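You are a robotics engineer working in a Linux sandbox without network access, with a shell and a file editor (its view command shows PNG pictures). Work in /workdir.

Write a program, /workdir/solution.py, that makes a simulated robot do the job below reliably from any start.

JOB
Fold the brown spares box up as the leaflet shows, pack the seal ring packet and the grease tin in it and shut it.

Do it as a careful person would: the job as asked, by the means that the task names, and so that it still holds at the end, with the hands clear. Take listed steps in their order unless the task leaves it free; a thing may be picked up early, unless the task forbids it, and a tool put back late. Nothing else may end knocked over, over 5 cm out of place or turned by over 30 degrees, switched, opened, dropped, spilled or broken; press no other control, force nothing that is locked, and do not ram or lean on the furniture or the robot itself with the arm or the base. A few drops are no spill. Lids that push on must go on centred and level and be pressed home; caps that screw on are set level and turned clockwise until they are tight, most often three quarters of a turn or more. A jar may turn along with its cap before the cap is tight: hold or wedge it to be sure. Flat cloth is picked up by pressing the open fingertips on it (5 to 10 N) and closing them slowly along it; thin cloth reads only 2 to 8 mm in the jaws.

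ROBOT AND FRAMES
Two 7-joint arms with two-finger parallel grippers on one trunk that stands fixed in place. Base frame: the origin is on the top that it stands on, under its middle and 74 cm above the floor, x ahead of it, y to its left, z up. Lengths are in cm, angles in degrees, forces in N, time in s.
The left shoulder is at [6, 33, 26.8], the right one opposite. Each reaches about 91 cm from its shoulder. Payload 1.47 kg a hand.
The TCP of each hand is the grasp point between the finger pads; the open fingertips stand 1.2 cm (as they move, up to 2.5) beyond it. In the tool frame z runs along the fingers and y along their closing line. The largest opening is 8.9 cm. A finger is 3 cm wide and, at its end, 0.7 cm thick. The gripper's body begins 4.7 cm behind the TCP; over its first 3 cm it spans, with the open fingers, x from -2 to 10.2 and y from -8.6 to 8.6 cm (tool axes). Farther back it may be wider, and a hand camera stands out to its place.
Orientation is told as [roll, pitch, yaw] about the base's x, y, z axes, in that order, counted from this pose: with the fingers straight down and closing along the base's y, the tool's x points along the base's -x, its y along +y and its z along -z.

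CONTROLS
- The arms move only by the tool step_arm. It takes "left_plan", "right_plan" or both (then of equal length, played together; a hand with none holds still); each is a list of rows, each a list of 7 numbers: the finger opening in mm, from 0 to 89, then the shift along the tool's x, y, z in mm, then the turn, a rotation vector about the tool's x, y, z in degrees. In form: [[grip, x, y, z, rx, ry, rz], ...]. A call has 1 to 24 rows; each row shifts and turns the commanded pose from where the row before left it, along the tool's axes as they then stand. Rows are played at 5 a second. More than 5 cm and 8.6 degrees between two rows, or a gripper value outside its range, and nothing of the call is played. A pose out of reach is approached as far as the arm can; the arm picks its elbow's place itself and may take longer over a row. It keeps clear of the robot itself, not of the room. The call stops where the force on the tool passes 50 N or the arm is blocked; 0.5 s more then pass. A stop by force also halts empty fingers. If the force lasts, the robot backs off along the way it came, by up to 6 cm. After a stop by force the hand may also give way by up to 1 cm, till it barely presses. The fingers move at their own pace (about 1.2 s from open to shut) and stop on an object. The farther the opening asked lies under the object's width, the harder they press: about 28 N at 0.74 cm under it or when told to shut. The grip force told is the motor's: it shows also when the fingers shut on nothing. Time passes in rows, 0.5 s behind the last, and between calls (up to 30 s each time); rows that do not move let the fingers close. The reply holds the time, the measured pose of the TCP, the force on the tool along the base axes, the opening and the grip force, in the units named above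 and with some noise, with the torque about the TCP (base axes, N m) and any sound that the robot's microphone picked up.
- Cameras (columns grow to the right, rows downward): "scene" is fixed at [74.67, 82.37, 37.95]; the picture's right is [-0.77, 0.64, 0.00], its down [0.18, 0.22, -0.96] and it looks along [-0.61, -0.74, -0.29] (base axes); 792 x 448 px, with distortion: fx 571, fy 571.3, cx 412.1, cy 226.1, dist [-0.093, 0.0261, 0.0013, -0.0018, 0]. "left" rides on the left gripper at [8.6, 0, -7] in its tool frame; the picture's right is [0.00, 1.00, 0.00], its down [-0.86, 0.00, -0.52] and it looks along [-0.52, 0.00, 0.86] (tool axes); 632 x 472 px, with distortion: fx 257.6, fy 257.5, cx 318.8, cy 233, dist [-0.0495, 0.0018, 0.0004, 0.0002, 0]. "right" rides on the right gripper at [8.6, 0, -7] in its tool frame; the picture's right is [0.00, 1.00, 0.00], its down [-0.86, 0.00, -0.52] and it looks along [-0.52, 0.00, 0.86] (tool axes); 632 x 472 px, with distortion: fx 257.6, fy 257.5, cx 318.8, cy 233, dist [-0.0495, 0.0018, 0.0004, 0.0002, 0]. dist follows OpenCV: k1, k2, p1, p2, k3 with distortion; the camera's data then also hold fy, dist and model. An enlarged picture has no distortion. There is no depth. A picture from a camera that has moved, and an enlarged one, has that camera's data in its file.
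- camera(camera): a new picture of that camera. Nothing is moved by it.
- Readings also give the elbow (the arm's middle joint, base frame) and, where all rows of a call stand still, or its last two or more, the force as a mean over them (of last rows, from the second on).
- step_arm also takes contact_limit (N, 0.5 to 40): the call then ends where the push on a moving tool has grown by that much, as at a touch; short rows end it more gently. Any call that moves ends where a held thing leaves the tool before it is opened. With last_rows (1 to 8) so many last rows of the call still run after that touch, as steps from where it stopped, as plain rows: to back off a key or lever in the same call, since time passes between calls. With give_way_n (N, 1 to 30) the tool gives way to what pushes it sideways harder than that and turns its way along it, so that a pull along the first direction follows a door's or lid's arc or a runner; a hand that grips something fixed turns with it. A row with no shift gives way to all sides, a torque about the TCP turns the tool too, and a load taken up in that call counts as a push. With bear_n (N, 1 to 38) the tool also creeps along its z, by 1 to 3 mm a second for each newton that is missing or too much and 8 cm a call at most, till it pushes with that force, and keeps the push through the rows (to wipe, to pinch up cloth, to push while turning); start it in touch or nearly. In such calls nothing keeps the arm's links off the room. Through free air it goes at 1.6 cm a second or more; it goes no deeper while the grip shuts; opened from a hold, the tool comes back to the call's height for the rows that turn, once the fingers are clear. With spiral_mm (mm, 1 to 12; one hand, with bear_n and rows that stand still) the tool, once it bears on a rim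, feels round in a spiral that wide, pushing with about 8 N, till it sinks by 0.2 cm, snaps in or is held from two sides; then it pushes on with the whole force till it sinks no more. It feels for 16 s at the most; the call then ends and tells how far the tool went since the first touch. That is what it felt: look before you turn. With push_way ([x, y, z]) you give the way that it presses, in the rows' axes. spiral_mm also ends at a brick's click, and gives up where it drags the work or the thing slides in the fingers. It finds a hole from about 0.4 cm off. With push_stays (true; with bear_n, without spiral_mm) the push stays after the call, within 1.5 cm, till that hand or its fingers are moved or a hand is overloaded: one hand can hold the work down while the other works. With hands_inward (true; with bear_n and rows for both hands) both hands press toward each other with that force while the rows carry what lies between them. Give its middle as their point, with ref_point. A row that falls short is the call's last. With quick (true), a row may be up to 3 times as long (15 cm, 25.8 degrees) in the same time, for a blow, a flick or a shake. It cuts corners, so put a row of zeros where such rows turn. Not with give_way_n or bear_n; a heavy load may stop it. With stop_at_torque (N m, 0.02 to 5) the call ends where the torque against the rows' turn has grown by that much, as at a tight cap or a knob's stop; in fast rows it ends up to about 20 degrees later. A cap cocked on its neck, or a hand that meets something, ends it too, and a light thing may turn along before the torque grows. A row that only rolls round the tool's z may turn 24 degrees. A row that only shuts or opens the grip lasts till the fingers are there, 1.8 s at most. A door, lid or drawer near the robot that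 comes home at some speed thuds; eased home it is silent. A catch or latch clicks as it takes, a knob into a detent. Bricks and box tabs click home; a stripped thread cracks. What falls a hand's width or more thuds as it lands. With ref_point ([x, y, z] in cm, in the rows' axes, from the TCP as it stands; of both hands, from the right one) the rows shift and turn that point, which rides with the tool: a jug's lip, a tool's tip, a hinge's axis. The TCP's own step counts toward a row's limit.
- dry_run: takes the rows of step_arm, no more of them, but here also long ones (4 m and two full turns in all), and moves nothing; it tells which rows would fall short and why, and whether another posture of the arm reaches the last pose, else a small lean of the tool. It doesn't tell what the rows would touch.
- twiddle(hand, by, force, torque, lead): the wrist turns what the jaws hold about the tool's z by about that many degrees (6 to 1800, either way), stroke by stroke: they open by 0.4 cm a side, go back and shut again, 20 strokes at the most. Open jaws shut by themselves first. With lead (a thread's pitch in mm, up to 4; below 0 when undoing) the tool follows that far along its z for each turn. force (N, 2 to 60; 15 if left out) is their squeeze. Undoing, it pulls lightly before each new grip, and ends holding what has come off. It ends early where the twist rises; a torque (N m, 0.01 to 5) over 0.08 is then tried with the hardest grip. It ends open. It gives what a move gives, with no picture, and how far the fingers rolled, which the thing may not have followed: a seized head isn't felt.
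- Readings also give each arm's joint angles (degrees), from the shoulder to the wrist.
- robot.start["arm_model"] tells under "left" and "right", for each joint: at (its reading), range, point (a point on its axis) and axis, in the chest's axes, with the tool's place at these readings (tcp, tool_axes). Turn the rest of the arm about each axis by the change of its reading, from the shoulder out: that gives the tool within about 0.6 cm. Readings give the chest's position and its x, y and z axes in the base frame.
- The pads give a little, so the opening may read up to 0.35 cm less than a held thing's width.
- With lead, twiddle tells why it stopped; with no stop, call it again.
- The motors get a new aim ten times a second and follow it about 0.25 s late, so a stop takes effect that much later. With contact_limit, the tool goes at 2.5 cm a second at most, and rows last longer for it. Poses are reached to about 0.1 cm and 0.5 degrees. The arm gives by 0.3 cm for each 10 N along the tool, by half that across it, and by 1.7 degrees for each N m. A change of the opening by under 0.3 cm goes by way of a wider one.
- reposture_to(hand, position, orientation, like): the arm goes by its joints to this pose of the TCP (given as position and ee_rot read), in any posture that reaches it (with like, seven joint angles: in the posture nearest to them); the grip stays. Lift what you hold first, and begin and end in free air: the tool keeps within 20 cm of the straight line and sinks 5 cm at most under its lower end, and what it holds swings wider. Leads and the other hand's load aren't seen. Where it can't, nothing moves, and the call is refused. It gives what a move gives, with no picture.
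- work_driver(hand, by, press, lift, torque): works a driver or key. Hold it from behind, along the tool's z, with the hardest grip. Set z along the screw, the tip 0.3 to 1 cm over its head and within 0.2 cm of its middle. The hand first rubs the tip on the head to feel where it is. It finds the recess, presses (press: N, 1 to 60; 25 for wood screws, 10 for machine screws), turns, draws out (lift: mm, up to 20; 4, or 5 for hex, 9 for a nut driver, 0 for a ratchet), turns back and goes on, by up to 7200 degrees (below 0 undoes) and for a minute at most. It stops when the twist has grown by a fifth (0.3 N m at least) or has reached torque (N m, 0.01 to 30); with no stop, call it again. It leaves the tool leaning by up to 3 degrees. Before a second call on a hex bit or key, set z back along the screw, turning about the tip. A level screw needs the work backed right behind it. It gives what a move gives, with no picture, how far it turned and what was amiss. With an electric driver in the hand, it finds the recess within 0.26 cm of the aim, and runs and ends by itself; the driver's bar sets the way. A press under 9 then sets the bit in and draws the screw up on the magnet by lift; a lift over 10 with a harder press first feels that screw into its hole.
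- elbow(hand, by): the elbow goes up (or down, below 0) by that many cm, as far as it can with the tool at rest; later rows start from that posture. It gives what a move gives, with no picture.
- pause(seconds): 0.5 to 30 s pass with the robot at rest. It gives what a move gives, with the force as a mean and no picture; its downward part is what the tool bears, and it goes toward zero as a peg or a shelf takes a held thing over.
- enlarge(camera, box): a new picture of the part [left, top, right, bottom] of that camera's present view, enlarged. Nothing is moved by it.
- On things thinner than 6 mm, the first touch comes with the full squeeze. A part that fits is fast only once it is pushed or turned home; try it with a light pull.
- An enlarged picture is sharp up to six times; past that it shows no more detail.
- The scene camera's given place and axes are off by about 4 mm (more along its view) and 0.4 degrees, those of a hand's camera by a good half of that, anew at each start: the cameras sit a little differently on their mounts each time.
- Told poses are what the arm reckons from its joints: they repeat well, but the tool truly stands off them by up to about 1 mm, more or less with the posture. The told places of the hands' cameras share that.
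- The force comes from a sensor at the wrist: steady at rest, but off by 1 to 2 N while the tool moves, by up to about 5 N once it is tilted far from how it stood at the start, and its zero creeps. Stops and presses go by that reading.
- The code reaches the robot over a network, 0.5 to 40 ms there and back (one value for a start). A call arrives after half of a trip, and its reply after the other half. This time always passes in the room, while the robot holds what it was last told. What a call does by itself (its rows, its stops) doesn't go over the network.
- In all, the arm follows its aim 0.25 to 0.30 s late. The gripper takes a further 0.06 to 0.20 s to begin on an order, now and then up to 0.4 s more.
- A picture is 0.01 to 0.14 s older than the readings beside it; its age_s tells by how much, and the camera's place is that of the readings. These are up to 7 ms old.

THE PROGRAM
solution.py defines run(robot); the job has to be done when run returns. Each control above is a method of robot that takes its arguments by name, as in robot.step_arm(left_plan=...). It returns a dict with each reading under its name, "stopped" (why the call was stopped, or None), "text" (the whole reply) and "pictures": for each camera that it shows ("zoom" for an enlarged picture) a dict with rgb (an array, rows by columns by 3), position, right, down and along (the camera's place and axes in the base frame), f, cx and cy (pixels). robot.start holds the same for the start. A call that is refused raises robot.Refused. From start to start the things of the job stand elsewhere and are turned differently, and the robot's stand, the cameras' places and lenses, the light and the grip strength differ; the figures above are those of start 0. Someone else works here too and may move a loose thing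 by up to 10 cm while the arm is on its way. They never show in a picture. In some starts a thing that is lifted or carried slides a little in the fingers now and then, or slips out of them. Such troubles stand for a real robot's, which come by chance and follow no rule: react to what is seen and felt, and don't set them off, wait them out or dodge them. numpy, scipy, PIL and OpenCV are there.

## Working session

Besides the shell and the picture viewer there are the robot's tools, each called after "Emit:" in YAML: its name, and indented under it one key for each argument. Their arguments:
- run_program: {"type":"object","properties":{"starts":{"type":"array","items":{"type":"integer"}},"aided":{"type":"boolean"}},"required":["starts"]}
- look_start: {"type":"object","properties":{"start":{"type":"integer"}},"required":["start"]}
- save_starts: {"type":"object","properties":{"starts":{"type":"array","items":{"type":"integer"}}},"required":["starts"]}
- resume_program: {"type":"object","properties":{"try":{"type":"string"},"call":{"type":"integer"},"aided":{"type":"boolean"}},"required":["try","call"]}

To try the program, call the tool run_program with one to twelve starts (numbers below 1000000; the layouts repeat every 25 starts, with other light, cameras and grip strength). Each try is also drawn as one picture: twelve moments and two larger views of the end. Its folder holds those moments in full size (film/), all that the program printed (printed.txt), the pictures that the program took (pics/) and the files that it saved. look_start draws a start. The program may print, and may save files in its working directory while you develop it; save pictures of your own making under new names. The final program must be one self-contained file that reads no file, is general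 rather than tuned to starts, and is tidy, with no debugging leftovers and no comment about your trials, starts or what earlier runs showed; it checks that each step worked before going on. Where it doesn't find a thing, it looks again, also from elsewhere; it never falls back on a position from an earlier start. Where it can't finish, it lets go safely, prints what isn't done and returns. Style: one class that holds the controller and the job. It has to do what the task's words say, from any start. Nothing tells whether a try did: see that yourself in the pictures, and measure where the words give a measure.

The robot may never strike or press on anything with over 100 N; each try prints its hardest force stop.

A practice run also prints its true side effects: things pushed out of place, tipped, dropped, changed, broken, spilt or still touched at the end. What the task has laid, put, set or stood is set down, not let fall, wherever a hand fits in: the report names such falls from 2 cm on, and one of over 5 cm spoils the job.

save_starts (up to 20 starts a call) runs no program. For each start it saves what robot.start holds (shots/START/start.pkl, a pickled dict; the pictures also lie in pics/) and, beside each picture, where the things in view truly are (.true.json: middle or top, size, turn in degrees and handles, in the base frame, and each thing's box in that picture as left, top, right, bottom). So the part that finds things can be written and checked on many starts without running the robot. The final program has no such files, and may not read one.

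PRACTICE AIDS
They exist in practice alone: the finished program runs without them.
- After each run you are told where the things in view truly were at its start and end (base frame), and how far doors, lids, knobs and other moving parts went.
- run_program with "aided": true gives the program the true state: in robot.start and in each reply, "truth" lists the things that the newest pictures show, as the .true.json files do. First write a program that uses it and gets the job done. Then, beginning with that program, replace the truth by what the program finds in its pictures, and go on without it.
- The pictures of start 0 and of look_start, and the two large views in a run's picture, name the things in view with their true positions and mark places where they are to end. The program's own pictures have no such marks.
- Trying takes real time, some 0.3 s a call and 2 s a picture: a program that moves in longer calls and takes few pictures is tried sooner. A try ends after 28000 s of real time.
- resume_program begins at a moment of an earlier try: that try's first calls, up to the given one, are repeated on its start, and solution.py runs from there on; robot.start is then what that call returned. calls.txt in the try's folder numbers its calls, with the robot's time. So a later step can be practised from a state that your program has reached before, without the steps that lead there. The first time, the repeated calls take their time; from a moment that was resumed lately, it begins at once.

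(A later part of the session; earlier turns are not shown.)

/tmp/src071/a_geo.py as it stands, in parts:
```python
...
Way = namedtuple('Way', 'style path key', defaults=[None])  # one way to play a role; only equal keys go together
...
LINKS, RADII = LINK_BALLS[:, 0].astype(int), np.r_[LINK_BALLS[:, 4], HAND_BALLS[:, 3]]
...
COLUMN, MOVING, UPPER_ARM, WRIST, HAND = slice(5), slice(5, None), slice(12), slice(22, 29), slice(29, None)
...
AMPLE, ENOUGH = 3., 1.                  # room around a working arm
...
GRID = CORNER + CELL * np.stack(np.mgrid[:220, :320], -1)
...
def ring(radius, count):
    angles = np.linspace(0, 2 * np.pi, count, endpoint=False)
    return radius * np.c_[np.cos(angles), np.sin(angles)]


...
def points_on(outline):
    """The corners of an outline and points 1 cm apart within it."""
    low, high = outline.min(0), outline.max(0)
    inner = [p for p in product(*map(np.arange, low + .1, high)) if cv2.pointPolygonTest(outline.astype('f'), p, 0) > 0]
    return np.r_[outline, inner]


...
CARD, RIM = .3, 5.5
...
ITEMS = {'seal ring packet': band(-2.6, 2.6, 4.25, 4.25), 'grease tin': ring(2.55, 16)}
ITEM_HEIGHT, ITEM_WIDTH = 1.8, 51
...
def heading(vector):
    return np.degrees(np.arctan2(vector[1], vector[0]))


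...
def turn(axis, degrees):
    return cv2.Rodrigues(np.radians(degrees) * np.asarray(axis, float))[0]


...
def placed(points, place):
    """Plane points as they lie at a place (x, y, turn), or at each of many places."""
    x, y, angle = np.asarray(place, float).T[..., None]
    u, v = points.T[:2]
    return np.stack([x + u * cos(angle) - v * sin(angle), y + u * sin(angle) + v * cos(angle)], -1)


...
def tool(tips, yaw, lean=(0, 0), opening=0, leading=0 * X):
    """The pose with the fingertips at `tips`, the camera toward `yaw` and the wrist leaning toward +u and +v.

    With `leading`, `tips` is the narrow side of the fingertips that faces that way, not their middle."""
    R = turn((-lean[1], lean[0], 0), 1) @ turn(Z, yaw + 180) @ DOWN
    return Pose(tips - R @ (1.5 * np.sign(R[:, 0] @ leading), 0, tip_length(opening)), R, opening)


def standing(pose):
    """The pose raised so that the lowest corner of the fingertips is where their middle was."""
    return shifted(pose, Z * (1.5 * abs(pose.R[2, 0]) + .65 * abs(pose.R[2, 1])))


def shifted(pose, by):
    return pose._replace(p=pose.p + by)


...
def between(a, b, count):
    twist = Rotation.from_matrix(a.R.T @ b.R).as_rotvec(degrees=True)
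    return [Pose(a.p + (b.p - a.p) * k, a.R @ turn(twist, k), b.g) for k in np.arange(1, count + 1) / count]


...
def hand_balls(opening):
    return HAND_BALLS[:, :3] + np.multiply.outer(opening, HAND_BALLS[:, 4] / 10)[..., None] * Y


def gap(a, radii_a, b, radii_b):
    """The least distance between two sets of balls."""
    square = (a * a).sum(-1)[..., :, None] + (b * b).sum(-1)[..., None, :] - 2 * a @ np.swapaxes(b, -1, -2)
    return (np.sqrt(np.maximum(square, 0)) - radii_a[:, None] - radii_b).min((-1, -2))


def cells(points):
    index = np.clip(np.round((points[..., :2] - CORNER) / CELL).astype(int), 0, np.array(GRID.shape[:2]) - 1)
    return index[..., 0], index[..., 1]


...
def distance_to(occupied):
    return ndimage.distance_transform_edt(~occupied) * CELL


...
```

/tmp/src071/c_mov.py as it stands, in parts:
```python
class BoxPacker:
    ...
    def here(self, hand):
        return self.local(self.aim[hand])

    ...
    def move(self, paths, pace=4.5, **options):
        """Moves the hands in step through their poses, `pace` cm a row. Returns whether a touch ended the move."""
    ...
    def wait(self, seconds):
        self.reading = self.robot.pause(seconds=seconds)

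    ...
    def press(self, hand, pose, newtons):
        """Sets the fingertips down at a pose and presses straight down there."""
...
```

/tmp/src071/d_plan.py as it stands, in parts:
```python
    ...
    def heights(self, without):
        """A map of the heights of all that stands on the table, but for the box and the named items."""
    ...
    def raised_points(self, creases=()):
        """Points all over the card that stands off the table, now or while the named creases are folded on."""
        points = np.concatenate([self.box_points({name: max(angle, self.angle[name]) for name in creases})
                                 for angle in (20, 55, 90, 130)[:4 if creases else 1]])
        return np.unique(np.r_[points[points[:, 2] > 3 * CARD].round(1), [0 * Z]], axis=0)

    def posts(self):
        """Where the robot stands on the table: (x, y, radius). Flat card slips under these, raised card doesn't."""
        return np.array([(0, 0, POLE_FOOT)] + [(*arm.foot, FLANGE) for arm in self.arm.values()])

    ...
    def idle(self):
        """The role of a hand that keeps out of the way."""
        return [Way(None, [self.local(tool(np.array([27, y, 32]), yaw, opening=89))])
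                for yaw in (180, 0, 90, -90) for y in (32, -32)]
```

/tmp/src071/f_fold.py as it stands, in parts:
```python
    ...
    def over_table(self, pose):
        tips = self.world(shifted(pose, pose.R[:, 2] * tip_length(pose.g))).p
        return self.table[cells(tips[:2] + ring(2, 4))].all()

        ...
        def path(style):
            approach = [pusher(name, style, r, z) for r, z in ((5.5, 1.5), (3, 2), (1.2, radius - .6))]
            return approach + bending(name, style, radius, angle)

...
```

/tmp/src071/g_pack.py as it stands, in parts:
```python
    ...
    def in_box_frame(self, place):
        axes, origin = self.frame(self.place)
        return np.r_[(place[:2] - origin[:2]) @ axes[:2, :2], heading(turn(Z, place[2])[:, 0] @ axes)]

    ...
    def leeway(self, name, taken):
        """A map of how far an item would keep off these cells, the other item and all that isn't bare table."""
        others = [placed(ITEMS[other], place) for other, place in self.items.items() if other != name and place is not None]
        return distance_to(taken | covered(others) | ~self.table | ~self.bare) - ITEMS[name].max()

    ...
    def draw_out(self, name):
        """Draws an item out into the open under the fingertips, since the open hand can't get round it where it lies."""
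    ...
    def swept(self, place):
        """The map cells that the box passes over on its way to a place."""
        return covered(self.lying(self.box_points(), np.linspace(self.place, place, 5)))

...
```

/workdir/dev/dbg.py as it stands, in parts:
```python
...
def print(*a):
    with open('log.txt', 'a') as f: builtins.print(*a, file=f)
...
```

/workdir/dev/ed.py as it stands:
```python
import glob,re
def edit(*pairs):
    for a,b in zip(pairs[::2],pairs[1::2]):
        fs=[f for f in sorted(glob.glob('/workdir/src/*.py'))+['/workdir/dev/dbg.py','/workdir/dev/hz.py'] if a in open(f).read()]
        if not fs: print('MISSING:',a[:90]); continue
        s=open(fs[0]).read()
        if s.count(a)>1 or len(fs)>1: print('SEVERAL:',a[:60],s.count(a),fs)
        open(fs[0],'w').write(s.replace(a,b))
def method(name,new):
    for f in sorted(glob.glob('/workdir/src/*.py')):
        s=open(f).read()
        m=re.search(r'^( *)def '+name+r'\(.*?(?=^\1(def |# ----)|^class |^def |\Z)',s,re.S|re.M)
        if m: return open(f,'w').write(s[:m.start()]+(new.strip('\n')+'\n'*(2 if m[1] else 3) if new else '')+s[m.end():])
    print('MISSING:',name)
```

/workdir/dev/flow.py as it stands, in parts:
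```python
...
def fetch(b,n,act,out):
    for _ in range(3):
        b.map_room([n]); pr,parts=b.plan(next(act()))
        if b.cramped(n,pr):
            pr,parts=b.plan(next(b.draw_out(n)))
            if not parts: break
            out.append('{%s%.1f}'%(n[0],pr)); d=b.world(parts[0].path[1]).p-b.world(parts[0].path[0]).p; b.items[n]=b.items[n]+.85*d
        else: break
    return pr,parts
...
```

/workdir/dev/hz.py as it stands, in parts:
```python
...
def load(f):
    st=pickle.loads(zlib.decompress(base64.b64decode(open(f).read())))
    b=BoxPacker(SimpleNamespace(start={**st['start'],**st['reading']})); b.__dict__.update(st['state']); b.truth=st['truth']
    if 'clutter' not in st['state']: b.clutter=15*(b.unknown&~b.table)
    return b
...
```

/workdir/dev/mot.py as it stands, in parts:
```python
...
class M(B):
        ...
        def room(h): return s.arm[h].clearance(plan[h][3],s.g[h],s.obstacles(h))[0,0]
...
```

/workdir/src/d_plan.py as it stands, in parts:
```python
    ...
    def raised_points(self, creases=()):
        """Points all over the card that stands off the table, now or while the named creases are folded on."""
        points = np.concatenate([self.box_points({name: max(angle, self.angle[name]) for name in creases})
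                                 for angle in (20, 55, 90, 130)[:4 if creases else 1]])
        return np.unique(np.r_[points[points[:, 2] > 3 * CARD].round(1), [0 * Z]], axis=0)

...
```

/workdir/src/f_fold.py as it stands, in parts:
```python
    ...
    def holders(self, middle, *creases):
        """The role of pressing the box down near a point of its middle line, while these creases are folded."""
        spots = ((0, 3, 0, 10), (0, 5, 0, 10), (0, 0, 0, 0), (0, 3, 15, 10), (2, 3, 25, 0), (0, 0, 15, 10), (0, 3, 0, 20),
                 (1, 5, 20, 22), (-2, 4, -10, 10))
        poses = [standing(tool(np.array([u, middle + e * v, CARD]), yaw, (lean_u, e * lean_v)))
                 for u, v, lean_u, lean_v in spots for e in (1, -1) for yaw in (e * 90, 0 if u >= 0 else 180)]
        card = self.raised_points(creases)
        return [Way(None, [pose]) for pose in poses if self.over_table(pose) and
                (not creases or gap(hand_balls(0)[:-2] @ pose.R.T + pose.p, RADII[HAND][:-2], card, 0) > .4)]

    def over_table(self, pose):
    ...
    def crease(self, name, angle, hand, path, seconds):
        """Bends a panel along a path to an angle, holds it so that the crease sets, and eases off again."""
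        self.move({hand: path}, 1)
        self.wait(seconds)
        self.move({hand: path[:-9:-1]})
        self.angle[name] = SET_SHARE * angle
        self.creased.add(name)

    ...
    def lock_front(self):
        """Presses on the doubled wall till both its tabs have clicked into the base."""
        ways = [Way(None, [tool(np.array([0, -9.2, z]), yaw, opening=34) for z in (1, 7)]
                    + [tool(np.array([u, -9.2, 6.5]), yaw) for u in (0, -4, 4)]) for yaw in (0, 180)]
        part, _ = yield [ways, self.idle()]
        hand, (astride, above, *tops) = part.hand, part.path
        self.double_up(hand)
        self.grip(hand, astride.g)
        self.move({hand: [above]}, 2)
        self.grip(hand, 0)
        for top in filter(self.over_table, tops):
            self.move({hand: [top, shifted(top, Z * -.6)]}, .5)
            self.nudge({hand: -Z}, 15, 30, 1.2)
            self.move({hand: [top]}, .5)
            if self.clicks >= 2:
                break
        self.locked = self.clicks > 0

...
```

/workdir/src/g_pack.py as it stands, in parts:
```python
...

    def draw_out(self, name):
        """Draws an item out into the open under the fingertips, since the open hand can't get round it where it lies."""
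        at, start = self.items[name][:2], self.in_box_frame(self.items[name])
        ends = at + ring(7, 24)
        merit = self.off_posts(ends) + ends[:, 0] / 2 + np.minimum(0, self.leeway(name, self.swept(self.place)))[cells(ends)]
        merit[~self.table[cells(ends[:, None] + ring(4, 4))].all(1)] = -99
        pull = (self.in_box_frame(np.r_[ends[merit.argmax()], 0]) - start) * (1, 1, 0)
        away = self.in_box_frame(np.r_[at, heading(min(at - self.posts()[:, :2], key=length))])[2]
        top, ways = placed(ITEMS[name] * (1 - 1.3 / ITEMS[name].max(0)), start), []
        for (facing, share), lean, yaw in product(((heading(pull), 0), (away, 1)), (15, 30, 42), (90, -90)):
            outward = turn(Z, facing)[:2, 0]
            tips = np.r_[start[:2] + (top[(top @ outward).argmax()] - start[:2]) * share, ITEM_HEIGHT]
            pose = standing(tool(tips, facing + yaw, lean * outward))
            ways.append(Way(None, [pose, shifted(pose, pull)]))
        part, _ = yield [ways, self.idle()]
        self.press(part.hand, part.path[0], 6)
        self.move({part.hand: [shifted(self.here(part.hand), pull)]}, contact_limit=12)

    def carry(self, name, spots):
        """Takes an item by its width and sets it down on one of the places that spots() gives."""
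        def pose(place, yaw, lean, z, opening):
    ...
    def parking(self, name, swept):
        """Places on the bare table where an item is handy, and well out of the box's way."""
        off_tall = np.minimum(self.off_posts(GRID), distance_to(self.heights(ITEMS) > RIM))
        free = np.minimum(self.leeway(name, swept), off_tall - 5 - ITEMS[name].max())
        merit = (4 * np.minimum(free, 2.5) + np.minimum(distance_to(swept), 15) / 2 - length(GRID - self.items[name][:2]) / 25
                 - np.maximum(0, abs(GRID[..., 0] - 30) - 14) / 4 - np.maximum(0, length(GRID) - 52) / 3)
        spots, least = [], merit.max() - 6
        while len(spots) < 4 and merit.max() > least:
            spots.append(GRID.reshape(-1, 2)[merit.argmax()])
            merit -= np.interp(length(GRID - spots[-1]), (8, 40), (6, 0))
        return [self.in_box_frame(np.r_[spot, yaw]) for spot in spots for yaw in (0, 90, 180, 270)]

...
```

Emit:
resume_program:
  try: "071_start37"
  call: 90
  aided: true

```text
start 37: the program ran to its end; ended at 169 s after 6 calls; force stops 0; side effects: spares is still touched; spares left side is still touched; picture: runs/072_start37/film.png
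truly, at the start (base frame, cm): brown spares box middle [17.0, 12.5, 0.2], turned 12.0 degrees; seal ring packet middle [23.8, -17.8, 0.9], turned -8.0 degrees; brown spares box inside top [17.0, 12.7, 0.3], turned 12.0 degrees; grease tin middle [14.2, -21.4, 0.9], turned -93.0 degrees; brown spares box right side middle [28.6, 14.9, 0.2], turned to 0.0 degrees (shut 90.0, open 0.0); brown spares box right front ear middle [31.1, 2.9, 0.2], turned to -0.0 degrees (shut 90.0, open 0.0); brown spares box right back ear middle [26.1, 26.9, 0.2], turned to 0.0 degrees (shut 90.0, open 0.0); brown spares box inner wall middle [20.8, -5.4, 0.2], turned to -0.0 degrees (shut 90.0, open 0.0); brown spares box wall top middle [20.2, -2.5, 0.2], turned to -0.0 degrees (shut 90.0, open 0.0); brown spares box front wall middle [19.6, 0.4, 0.2], turned to -0.0 degrees (shut 90.0, open 0.0); brown spares box back wall middle [14.5, 24.6, 0.2], turned to -0.0 degrees (shut 90.0, open 0.0); brown spares box right lid wing middle [22.6, 38.7, 0.2], turned to 0.0 degrees (shut 90.0, open 0.0)
truly, at the end (base frame, cm): brown spares box middle [17.2, 12.7, 0.2], turned 12.0 degrees; seal ring packet middle [23.8, -17.8, 0.9], turned -8.0 degrees; brown spares box inside top [17.2, 12.9, 0.3], turned 12.0 degrees; grease tin middle [14.2, -21.4, 0.9], turned -93.0 degrees; brown spares box left side middle [10.4, 11.2, 1.8], turned to 143.1 degrees (shut 90.0, open 0.0); brown spares box front wall middle [19.8, 0.6, 0.2], turned to 0.1 degrees (shut 90.0, open 0.0); brown spares box right side middle [26.4, 14.6, 2.8], turned to 84.9 degrees (shut 90.0, open 0.0); brown spares box wall top middle [20.4, -2.3, 0.2], turned to 0.1 degrees (shut 90.0, open 0.0); brown spares box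 right front ear middle [29.5, 2.8, 2.7], turned to -10.6 degrees (shut 90.0, open 0.0); brown spares box left front ear middle [12.4, -0.7, 2.4], turned to -16.7 degrees (shut 90.0, open 0.0); brown spares box left back ear middle [7.4, 23.0, 2.4], turned to -16.7 degrees (shut 90.0, open 0.0); brown spares box inner wall middle [21.0, -5.2, 0.2], turned to 0.1 degrees (shut 90.0, open 0.0); brown spares box back wall middle [14.7, 24.8, 0.2], turned to 0.1 degrees (shut 90.0, open 0.0); brown spares box right back ear middle [24.4, 26.7, 2.7], turned to -10.5 degrees (shut 90.0, open 0.0); brown spares box left lid wing middle [1.6, 34.4, 0.2], turned to 0.1 degrees (shut 90.0, open 0.0); brown spares box lid middle [12.2, 36.3, 0.2], turned to -0.0 degrees (shut 90.0, open 0.0)
truly, parts that move: brown spares box right side turns from 90 (shut) to 0 (open) degrees: 0 at the start, 0 to 145.4 on the way, 84.9 at the end; brown spares box right front ear turns from 90 (shut) to 0 (open) degrees: -0 at the start, -25.2 to -0 on the way, -10.6 at the end; brown spares box right back ear turns from 90 (shut) to 0 (open) degrees: 0 at the start, -25.2 to 0 on the way, -10.5 at the end; brown spares box inner wall turns from 90 (shut) to 0 (open) degrees: -0 at the start, -0 to 0.1 on the way, 0.1 at the end; brown spares box wall top turns from 90 (shut) to 0 (open) degrees: -0 at the start, -0 to 0.1 on the way, 0.1 at the end; brown spares box front wall turns from 90 (shut) to 0 (open) degrees: -0 at the start, -0 to 0.3 on the way, 0.1 at the end; brown spares box back wall turns from 90 (shut) to 0 (open) degrees: -0 at the start, -0.2 to 0.1 on the way, 0.1 at the end; brown spares box right lid wing turns from 90 (shut) to 0 (open) degrees: 0 at the start, 0 to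 0 on the way, 0 at the end
```

```bash
cd /workdir && cat runs/072_start37/log.txt | cut -c1-200; ls runs/072_start37/pics
```

```text
[array([[ 158.9,  -43.5, -106. ,  137.9,  -33. ,   65.4,    4.8]]), array([[ 74.4,  21.3,  23.3, 122.4, -11.9,  53.7,  93.3]])]
     . 77 l[ 0.6  0.8 15.3] r[-5.  -0.5 -1.1] fS=85 fFE=-11 fBE=-11 nS=111 [-0.1  0.3 -0.3]
     . 78 l[ 0.6  1.1 15.1] r[-4.8 -0.2  0. ] nS=122 [-0.1  0.3 -0.3]
4.261001127044025 (np.int64(31), np.int64(32)) [20.4  7.1  3. ]
     . 79 l[ 0.8  1.  15.1] r[-4.6 -0.3  0.8] nS=131 [-0.   0.3 -0.3]
4.033748178165519 (np.int64(31), np.int64(32)) [20.4  7.1  3. ]
     . 80 l[ 1.1  1.2 15.1] r[-7.4 -2.5  5.7] nS=138 nFE=-4 nBE=-4 [-0.   0.3 -0.3]
3.888910501008666 (np.int64(31), np.int64(32)) [20.4  7.1  3. ]
     . 81 l[ 1.2  1.2 15.1] r[-9.1 -5.1 12.9] nS=143 nFE=-16 nBE=-16 [-0.   0.3 -0.3]
3.867084922757568 (np.int64(31), np.int64(32)) [20.4  7.1  3. ]
119_zoom.json
119_zoom.png
```

```bash
cd /workdir && for d in runs/06[0-9]_* runs/07[01]_*; do awk -v d=$(basename $d) '/^[A-Z][A-Z][A-Z]/{s=$0} /passed its limit|blocked/ && /STOP/{print d, s, $2, $7, $8,$9}' $d/log.txt 2>/dev/null; done; grep -l "FOLD THE NEAR SIDE" runs/06*/log.txt runs/07[01]*/log.txt | wc -l; sed -n 91,99p runs/071_start37/calls.txt; grep -n -A8 "STOP 91" runs/071_start37/log.txt | cut -c1-420
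```

```text
060_start1 SQUARE THE SIDES 389 4 (left hand):
060_start18 RAISE THE SIDES 43 3 (right hand):
060_start18 RAISE THE SIDES 66 4 (left hand):
061_start3  76 4 (right hand):
063_start3 MOVE THE BOX 239 1 (left hand):
064_start1 MOVE THE BOX 157 19 (right hand):
064_start1 MOVE THE BOX 158 2 (right hand):
065_start11 MOVE THE BOX 198 the force on
065_start11 MOVE THE BOX 349 the force on
069_start32 ROLL THE FRONT WALL OVER 388 1 (left hand):
071_start37 FOLD THE NEAR SIDE 91 15 (left hand):
071_start47 FOLD THE NEAR SIDE 185 15 (right hand):
41
91 166.9 s step_arm
92 168.4 s step_arm
93 170.5 s step_arm
94 172.0 s reposture_to
95 172.8 s reposture_to
96 175.3 s reposture_to
97 176.8 s reposture_to
98 176.9 s camera
99 176.9 s camera
34:   STOP 91 step_arm stopped in row 15 (left hand): the force on the tool passed its limit at 50 N (the readings are from after the l[ 0.6 -0.5  2.9]z3.1 r[-1.2  0.2  3.7]z5.5
35-     . 91 l[ 0.5 -0.   3.5] r[-1.5  0.4  3.9] nS=132 [ 0.6  0.7 -0.3]
36-Trying to fold the near side: stopped in row 15 (left hand): the force on the tool passed its limit at 50 N (the readings are from after the stop); the commanded pose is now the measured one.
37-  #99 t177 [21.3 13.9 16. ] err [ 0.1 -0.1  0.3] nS=69/70
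38-FOLD THE NEAR SIDE
39-  room 2.8 [('r', (4, 0, 0)), ('l', None)]
40-     . 112 l[-1.5  1.9  7.6]  [-0.1  0.1 -0.3]
41-     . 113 l[-4.8  4.5 22.2]  [-0.1  0.1 -0.3]
42-     . 114 l[-2.  -0.1 10.9]  [-0.1  0.1 -0.3]
```

```bash
cd /workdir && dev/f 071_start35 "PACK THE GREASE" 1 30 | cut -c1-200; dev/pc 071_start35 2 600 533 534 548 549
```

```text
PACK THE GREASE TIN
  room 2.8 [(r), (l)]
   STOP 535 step_arm stopped in row 3 (right hand): the force on the tool changed by as much as was asked; the commanded pose now l l[0. -0.6 -0.2]z33.7 r[-0.4 -0.9 1.2]z
  #542 t906 [25.4 -6.1 1.5] err [-0.1 -0.2 -0.8] 
  room 3.0 [(l), (r)]
   STOP 550 step_arm stopped in row 3 (left hand): the force on the tool changed by as much as was asked; the commanded pose now li l[-0.3 -1. 0.]z6.0 r[-1. 0.5 0.8]z33.7
  #558 t932 [25.4 -6.1 1.9] err [-0. -0.1 -0.4] 
  room 3.0 [(l), (r)]
569 l[-0.3 0.8 2.4] [0. 0.1 0.4]
570 l[-0.4 1.6 4.4] [0. 0.1 0.4]
571 l[-2. -0.8 5.2] [4.2 2.5 13.1]
  #578 t962 [29.8 -3.3 14.8] err [-0. 0.1 -1.] 
PACK THE GREASE TIN
  room 2.6 [(l, array([-2. , 4.7, 90.])), (r)]
589 l[0.1 0.4 0.3] g76.0 [0. -0.1 1.]
590 l[0.1 0.4 0.4] g50.8 [0. -0.1 1.]
591 l[0.1 -0.2 0.2] g50.8 [0. -0.1 1.]
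592 l[0.3 0.2 0.] g50.8 [0. -0.1 1.]
593 l[-0.3 -0.1 0.7] g50.8 [0. -0.1 1.]
594 l[-0.3 -0. 0.3] g63.2 [0. -0.1 1.]
  #600 t1000 [29.8 -3.6 15.] err [-0. -0.2 -0.7] 
SHUT THE LID
  room 0.2 -> [29. -6. 0.] 2.8 2s
MOVE THE BOX
  room 3.0 [(l), (r)]
609 l[-0.3 0.1 -0.2] g31.6 [0. 0.2 0.7]
610 l[-0.8 0.1 0.] g2.8 [0.1 0.3 0.7]
611 l[0.5 0.2 0.1] g2.8 [-0.7 -2.3 -14.4]
612 l[0. 0.1 0.] g32.0 [-0.7 -2.3 -14.4]
  #618 t1028 [29. -6. -0.2] err [-0.1 -0.2 -0.8] 
```

View /tmp/a.png

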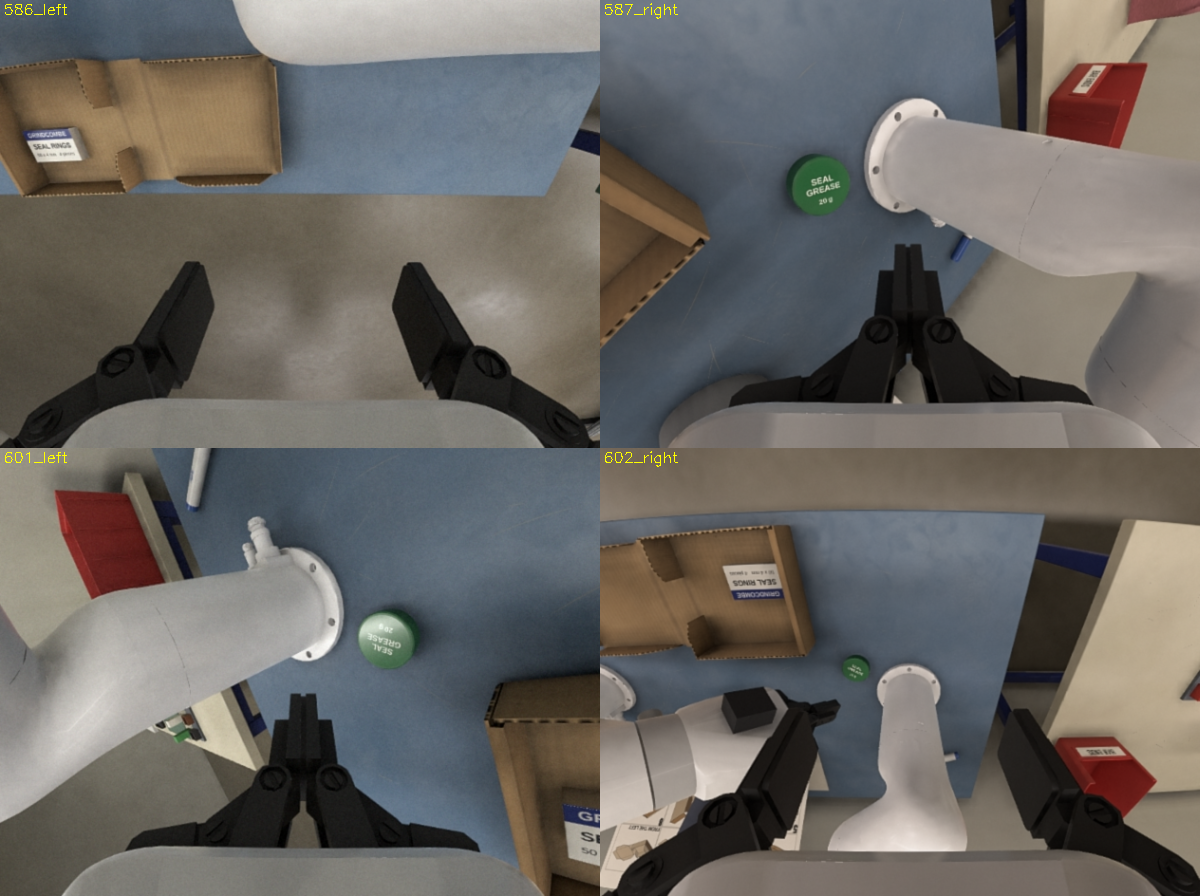

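```bash
cd /workdir && cat > /tmp/e.py <<'E'
exec(open('dev/ed.py').read())
edit('''        card = self.raised_points(creases)
        return [Way(None, [pose]) for pose in poses if self.over_table(pose) and
                (not creases or gap(hand_balls(0)[:-2] @ pose.R.T + pose.p, RADII[HAND][:-2], card, 0) > .4)]
''','''        ways = [Way(None, [pose]) for pose in poses if self.over_table(pose)]
        return self.off_card(ways, 1, creases) if creases else ways

    def off_card(self, ways, count, creases=()):
        """The ways in whose first `count` poses the hand keeps off the raised card."""
        card = self.raised_points(creases)
        return [way for way in ways
                if all(gap(hand_balls(pose.g) @ pose.R.T + pose.p, RADII[HAND], card, 0) > .4 for pose in way.path[:count])]
''',
'[0 * Z]], axis=0)','[-RIM * Z]], axis=0)',
'''        self.move({hand: path}, 1)
        self.wait(seconds)
''','''        self.move({hand: path[:-2] + between(path[-3], path[-2], 3) + between(path[-2], path[-1], 3)}, 1)
        self.wait(seconds)
''',
'''        part, _ = yield [ways, self.idle()]
        hand, (*way, end)''','''        part, _ = yield [self.off_card(ways, 1), self.idle()]
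        hand, (*way, end)''',
'''        off_tall = np.minimum(self.off_posts(GRID), distance_to(self.heights(ITEMS) > RIM))
        free = np.minimum(self.leeway(name, swept), off_tall - 5 - ITEMS[name].max())
''','''        free = np.minimum(self.leeway(name, swept), self.off_tall() - 5 - ITEMS[name].max())
''')
method('cramped','''    def off_tall(self):
        """A map of the distance to the robot and to all else that is taller than the box."""
        return np.minimum(self.off_posts(GRID), distance_to(self.heights(ITEMS) > RIM))

    def cramped(self, name, room):
        """Whether an item is hemmed in, or lies too near to where the robot stands to be taken with so much room."""
        off_posts = self.off_posts(placed(points_on(ITEMS[name]), self.items[name])).min()
        return room < -1 or off_posts < (10 if room < ENOUGH else 4)
''')
method('draw_out','''    def draw_out(self, name):
        """Draws an item out into the open under the fingertips, since the open hand can't get round it where it lies."""
        at, start = self.items[name][:2], self.in_box_frame(self.items[name])
        ends = at + ring(7, 16)
        merit = (np.minimum(self.off_tall(), 14) + np.minimum(GRID[..., 0], 22) / 2
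                 + 1.5 * np.minimum(self.leeway(name, self.swept(self.place)), 4))[cells(ends)]
        merit[~self.table[cells(ends[:, None] + ring(4, 4))].all(1)] = -99
        away = self.in_box_frame(np.r_[at, heading(min(at - self.posts()[:, :2], key=length))])[2]
        top, ways = placed(ITEMS[name] * (1 - 1.3 / ITEMS[name].max(0)), start), []
        for k in np.argsort(-merit)[:min(3, sum(merit > merit.max() - 2))]:
            pull = (self.in_box_frame(np.r_[ends[k], 0]) - start) * (1, 1, 0)
            for (facing, share), lean, yaw in product(((heading(pull), 0), (away, 1)), (15, 30, 42), (90, -90)):
                outward = turn(Z, facing)[:2, 0]
                tips = np.r_[start[:2] + (top[(top @ outward).argmax()] - start[:2]) * share, ITEM_HEIGHT]
                pose = standing(tool(tips, facing + yaw, lean * outward))
                ways.append(Way(None, [pose, shifted(pose, pull)]))
        part, _ = yield [self.off_card(ways, 2), self.idle()]
        self.press(part.hand, part.path[0], 6)
        self.move({part.hand: [shifted(self.here(part.hand), part.path[1].p - part.path[0].p)]}, contact_limit=12)
''')
E
python3 /tmp/e.py; cat dev/flow.py; ls shots/24/pics; python3 - <<'E'
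import json,glob
T={x['name']:x for f in glob.glob('/workdir/shots/24/pics/*.true.json') for x in json.load(open(f))['things']}
for n,x in T.items():
    if 'now' not in x: print(n,x.get('centre'),x.get('size'),x.get('yaw'))
E
cat runs/067_start24/log.txt | head -8 | cut -c1-250
```

```text
import sys; sys.path.insert(0,'/workdir/dev')
from hz import *
def fetch(b,n,act,out):
    for _ in range(3):
        b.map_room([n]); pr,parts=b.plan(next(act()))
        if b.cramped(n,pr):
            pr,parts=b.plan(next(b.draw_out(n)))
            if not parts: break
            out.append('{%s%.1f}'%(n[0],pr)); d=b.world(parts[0].path[1]).p-b.world(parts[0].path[0]).p; b.items[n]=b.items[n]+.85*d
        else: break
    return pr,parts
for k in map(int,sys.argv[1:]):
    b=make(k); b.leaflet[0]+=float(os.environ.get("SH",0))*(b.mirror<0); b.bare=b.table&~b.unknown&(length(GRID-(45,34))>7 if b.mirror<0 else True)&~covered([placed(LEAFLET_FOOT,b.leaflet)]); out=['%d@%.0f,%.0f,%.0f:'%(k,*b.place)]; t=time.time()
    for i,s in enumerate(b.steps()):
        if i!=11:
            b.map_room([s.item]); r=fetch(b,s.item,s.action,out)[0] if s.item else b.plan(next(s.action()))[0]; ok=b.well_placed(b.place,s.creases)
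            if s.creases and (r<ENOUGH or not ok):
                p=b.better_place(s,r if ok else -9)
                if p is not None:
                    swept=b.swept(p)
                    for n in ITEMS:
                        if not b.clear_of(swept,n):
                            pr,parts=fetch(b,n,partial(b.carry,n,partial(b.parking,n,swept)),out); out.append('<%s%.1f>'%(n[0],pr))
                            if parts and parts[0].style is not None: b.items[n]=b.in_base_frame(parts[0].style); out[-1]+='(%.0f,%.0f)'%tuple(b.items[n][:2])
                    b.map_room(); out.append('[%.0f,%.0f,%.0f;%.1f]'%(*p,b.plan(next((b.slide if i else b.drag)(p)))[0]))
                    ins={n:b.in_box_frame(b.items[n]) for n in b.packed}; b.place=p; b.items.update({n:b.in_base_frame(v) for n,v in ins.items()})
                    b.map_room([s.item]); r=b.plan(next(s.action()))[0]
                elif not ok: out.append('ILL')
            out.append('RSsEeBbQFLK_WGgfpth'[i]+('%.1f'%r if r<1.5 else ''))
        advance(b,i)
    print(*out,'%.0fs'%(time.time()-t),flush=True)
000_left.json
000_left.png
000_left.true.json
000_right.json
000_right.png
000_right.true.json
000_scene.json
000_scene.png
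000_scene.true.json
brown spares box [7.6, 16.8, 0.2] [18.3, 19.3, 0.3] -180.0
seal ring packet [-0.6, 46.9, 0.9] [8.5, 5.2, 1.8] -115.0
grease tin [22.7, 45.8, 0.9] [5.1, 5.1, 1.8] -28.0
leaflet [36.7, 5.4, 13.3] [42.0, 19.3, 26.5] -90.0
table [-12. -58.] [57.5 71.5] leaflet [ 27.    5.5 270. ] [None, None]
  #19 t30 [  7.7  16.7 180. ] err [ 0.1 -0.1  0. ]  s? g?
END t30 real 25 cpu 3
```

View /workdir/shots/24/pics/000_scene.png

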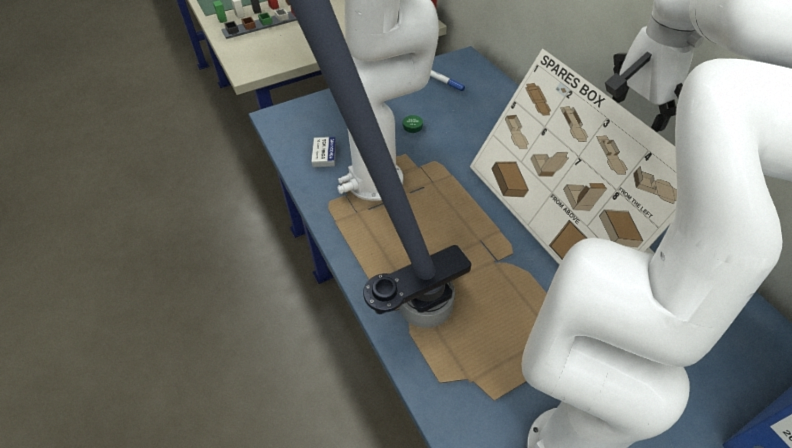

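```bash
cd /workdir && sed -i 's/&~b.unknown/\&(b.clutter==0)/' dev/flow.py && nproc && (for s in 0 2 4; do (echo -n "SH=$s "; SH=$s timeout 500 python3 dev/flow.py 24 2>&1 | tail -3) > /tmp/f$s.txt & done; wait; cat /tmp/f0.txt /tmp/f2.txt /tmp/f4.txt)
```

```text
2
SH=0 24@8,17,180: ILL R0.6 ILL S0.7 ILL s1.1 ILL E-9.0 ILL e-9.0 ILL B-0.3 ILL b-9.0 Q1.1 ILL F-9.0 [15,9,174;1.6] L ILL K0.9 W G1.1 [14,12,180;1.6] g [12,15,186;2.0] f1.3 {s2.8} {s2.8} {s2.8} p t0.4 [16,9,180;-0.2] h-9.0 74s
SH=2 24@8,17,180: ILL R1.4 ILL S0.7 ILL s1.1 ILL E-9.0 ILL e-9.0 ILL B-0.3 ILL b-9.0 Q1.1 ILL F-9.0 [17,9,174;1.6] L ILL K0.9 W1.3 [17,12,174;1.6] G0.3 g1.3 [12,6,198;1.6] f0.6 {s2.8} {s2.8} {s2.8} p t [16,15,186;2.4] h-0.3 72s
SH=4 24@8,17,180: ILL R1.4 ILL S0.7 ILL s1.1 ILL E-9.0 ILL e-9.0 ILL B-0.3 ILL b-9.0 Q1.1 [18,9,168;2.8] F1.2 L [19,12,174;1.2] K W G g [16,12,180;1.2] f-0.2 {s2.8} {s2.8} {s2.8} p t1.2 [21,18,180;-0.6] h0.6 78s
```

```bash
cd /workdir && bash dev/mk && timeout 500 python3 dev/flow.py 10 | tail -3
```

```text
10@24,8,1: R S s E e B [24,3,0;2.8] b Q F L [24,-6,0;2.8] K W G g f p {g2.4} t h 27s
```

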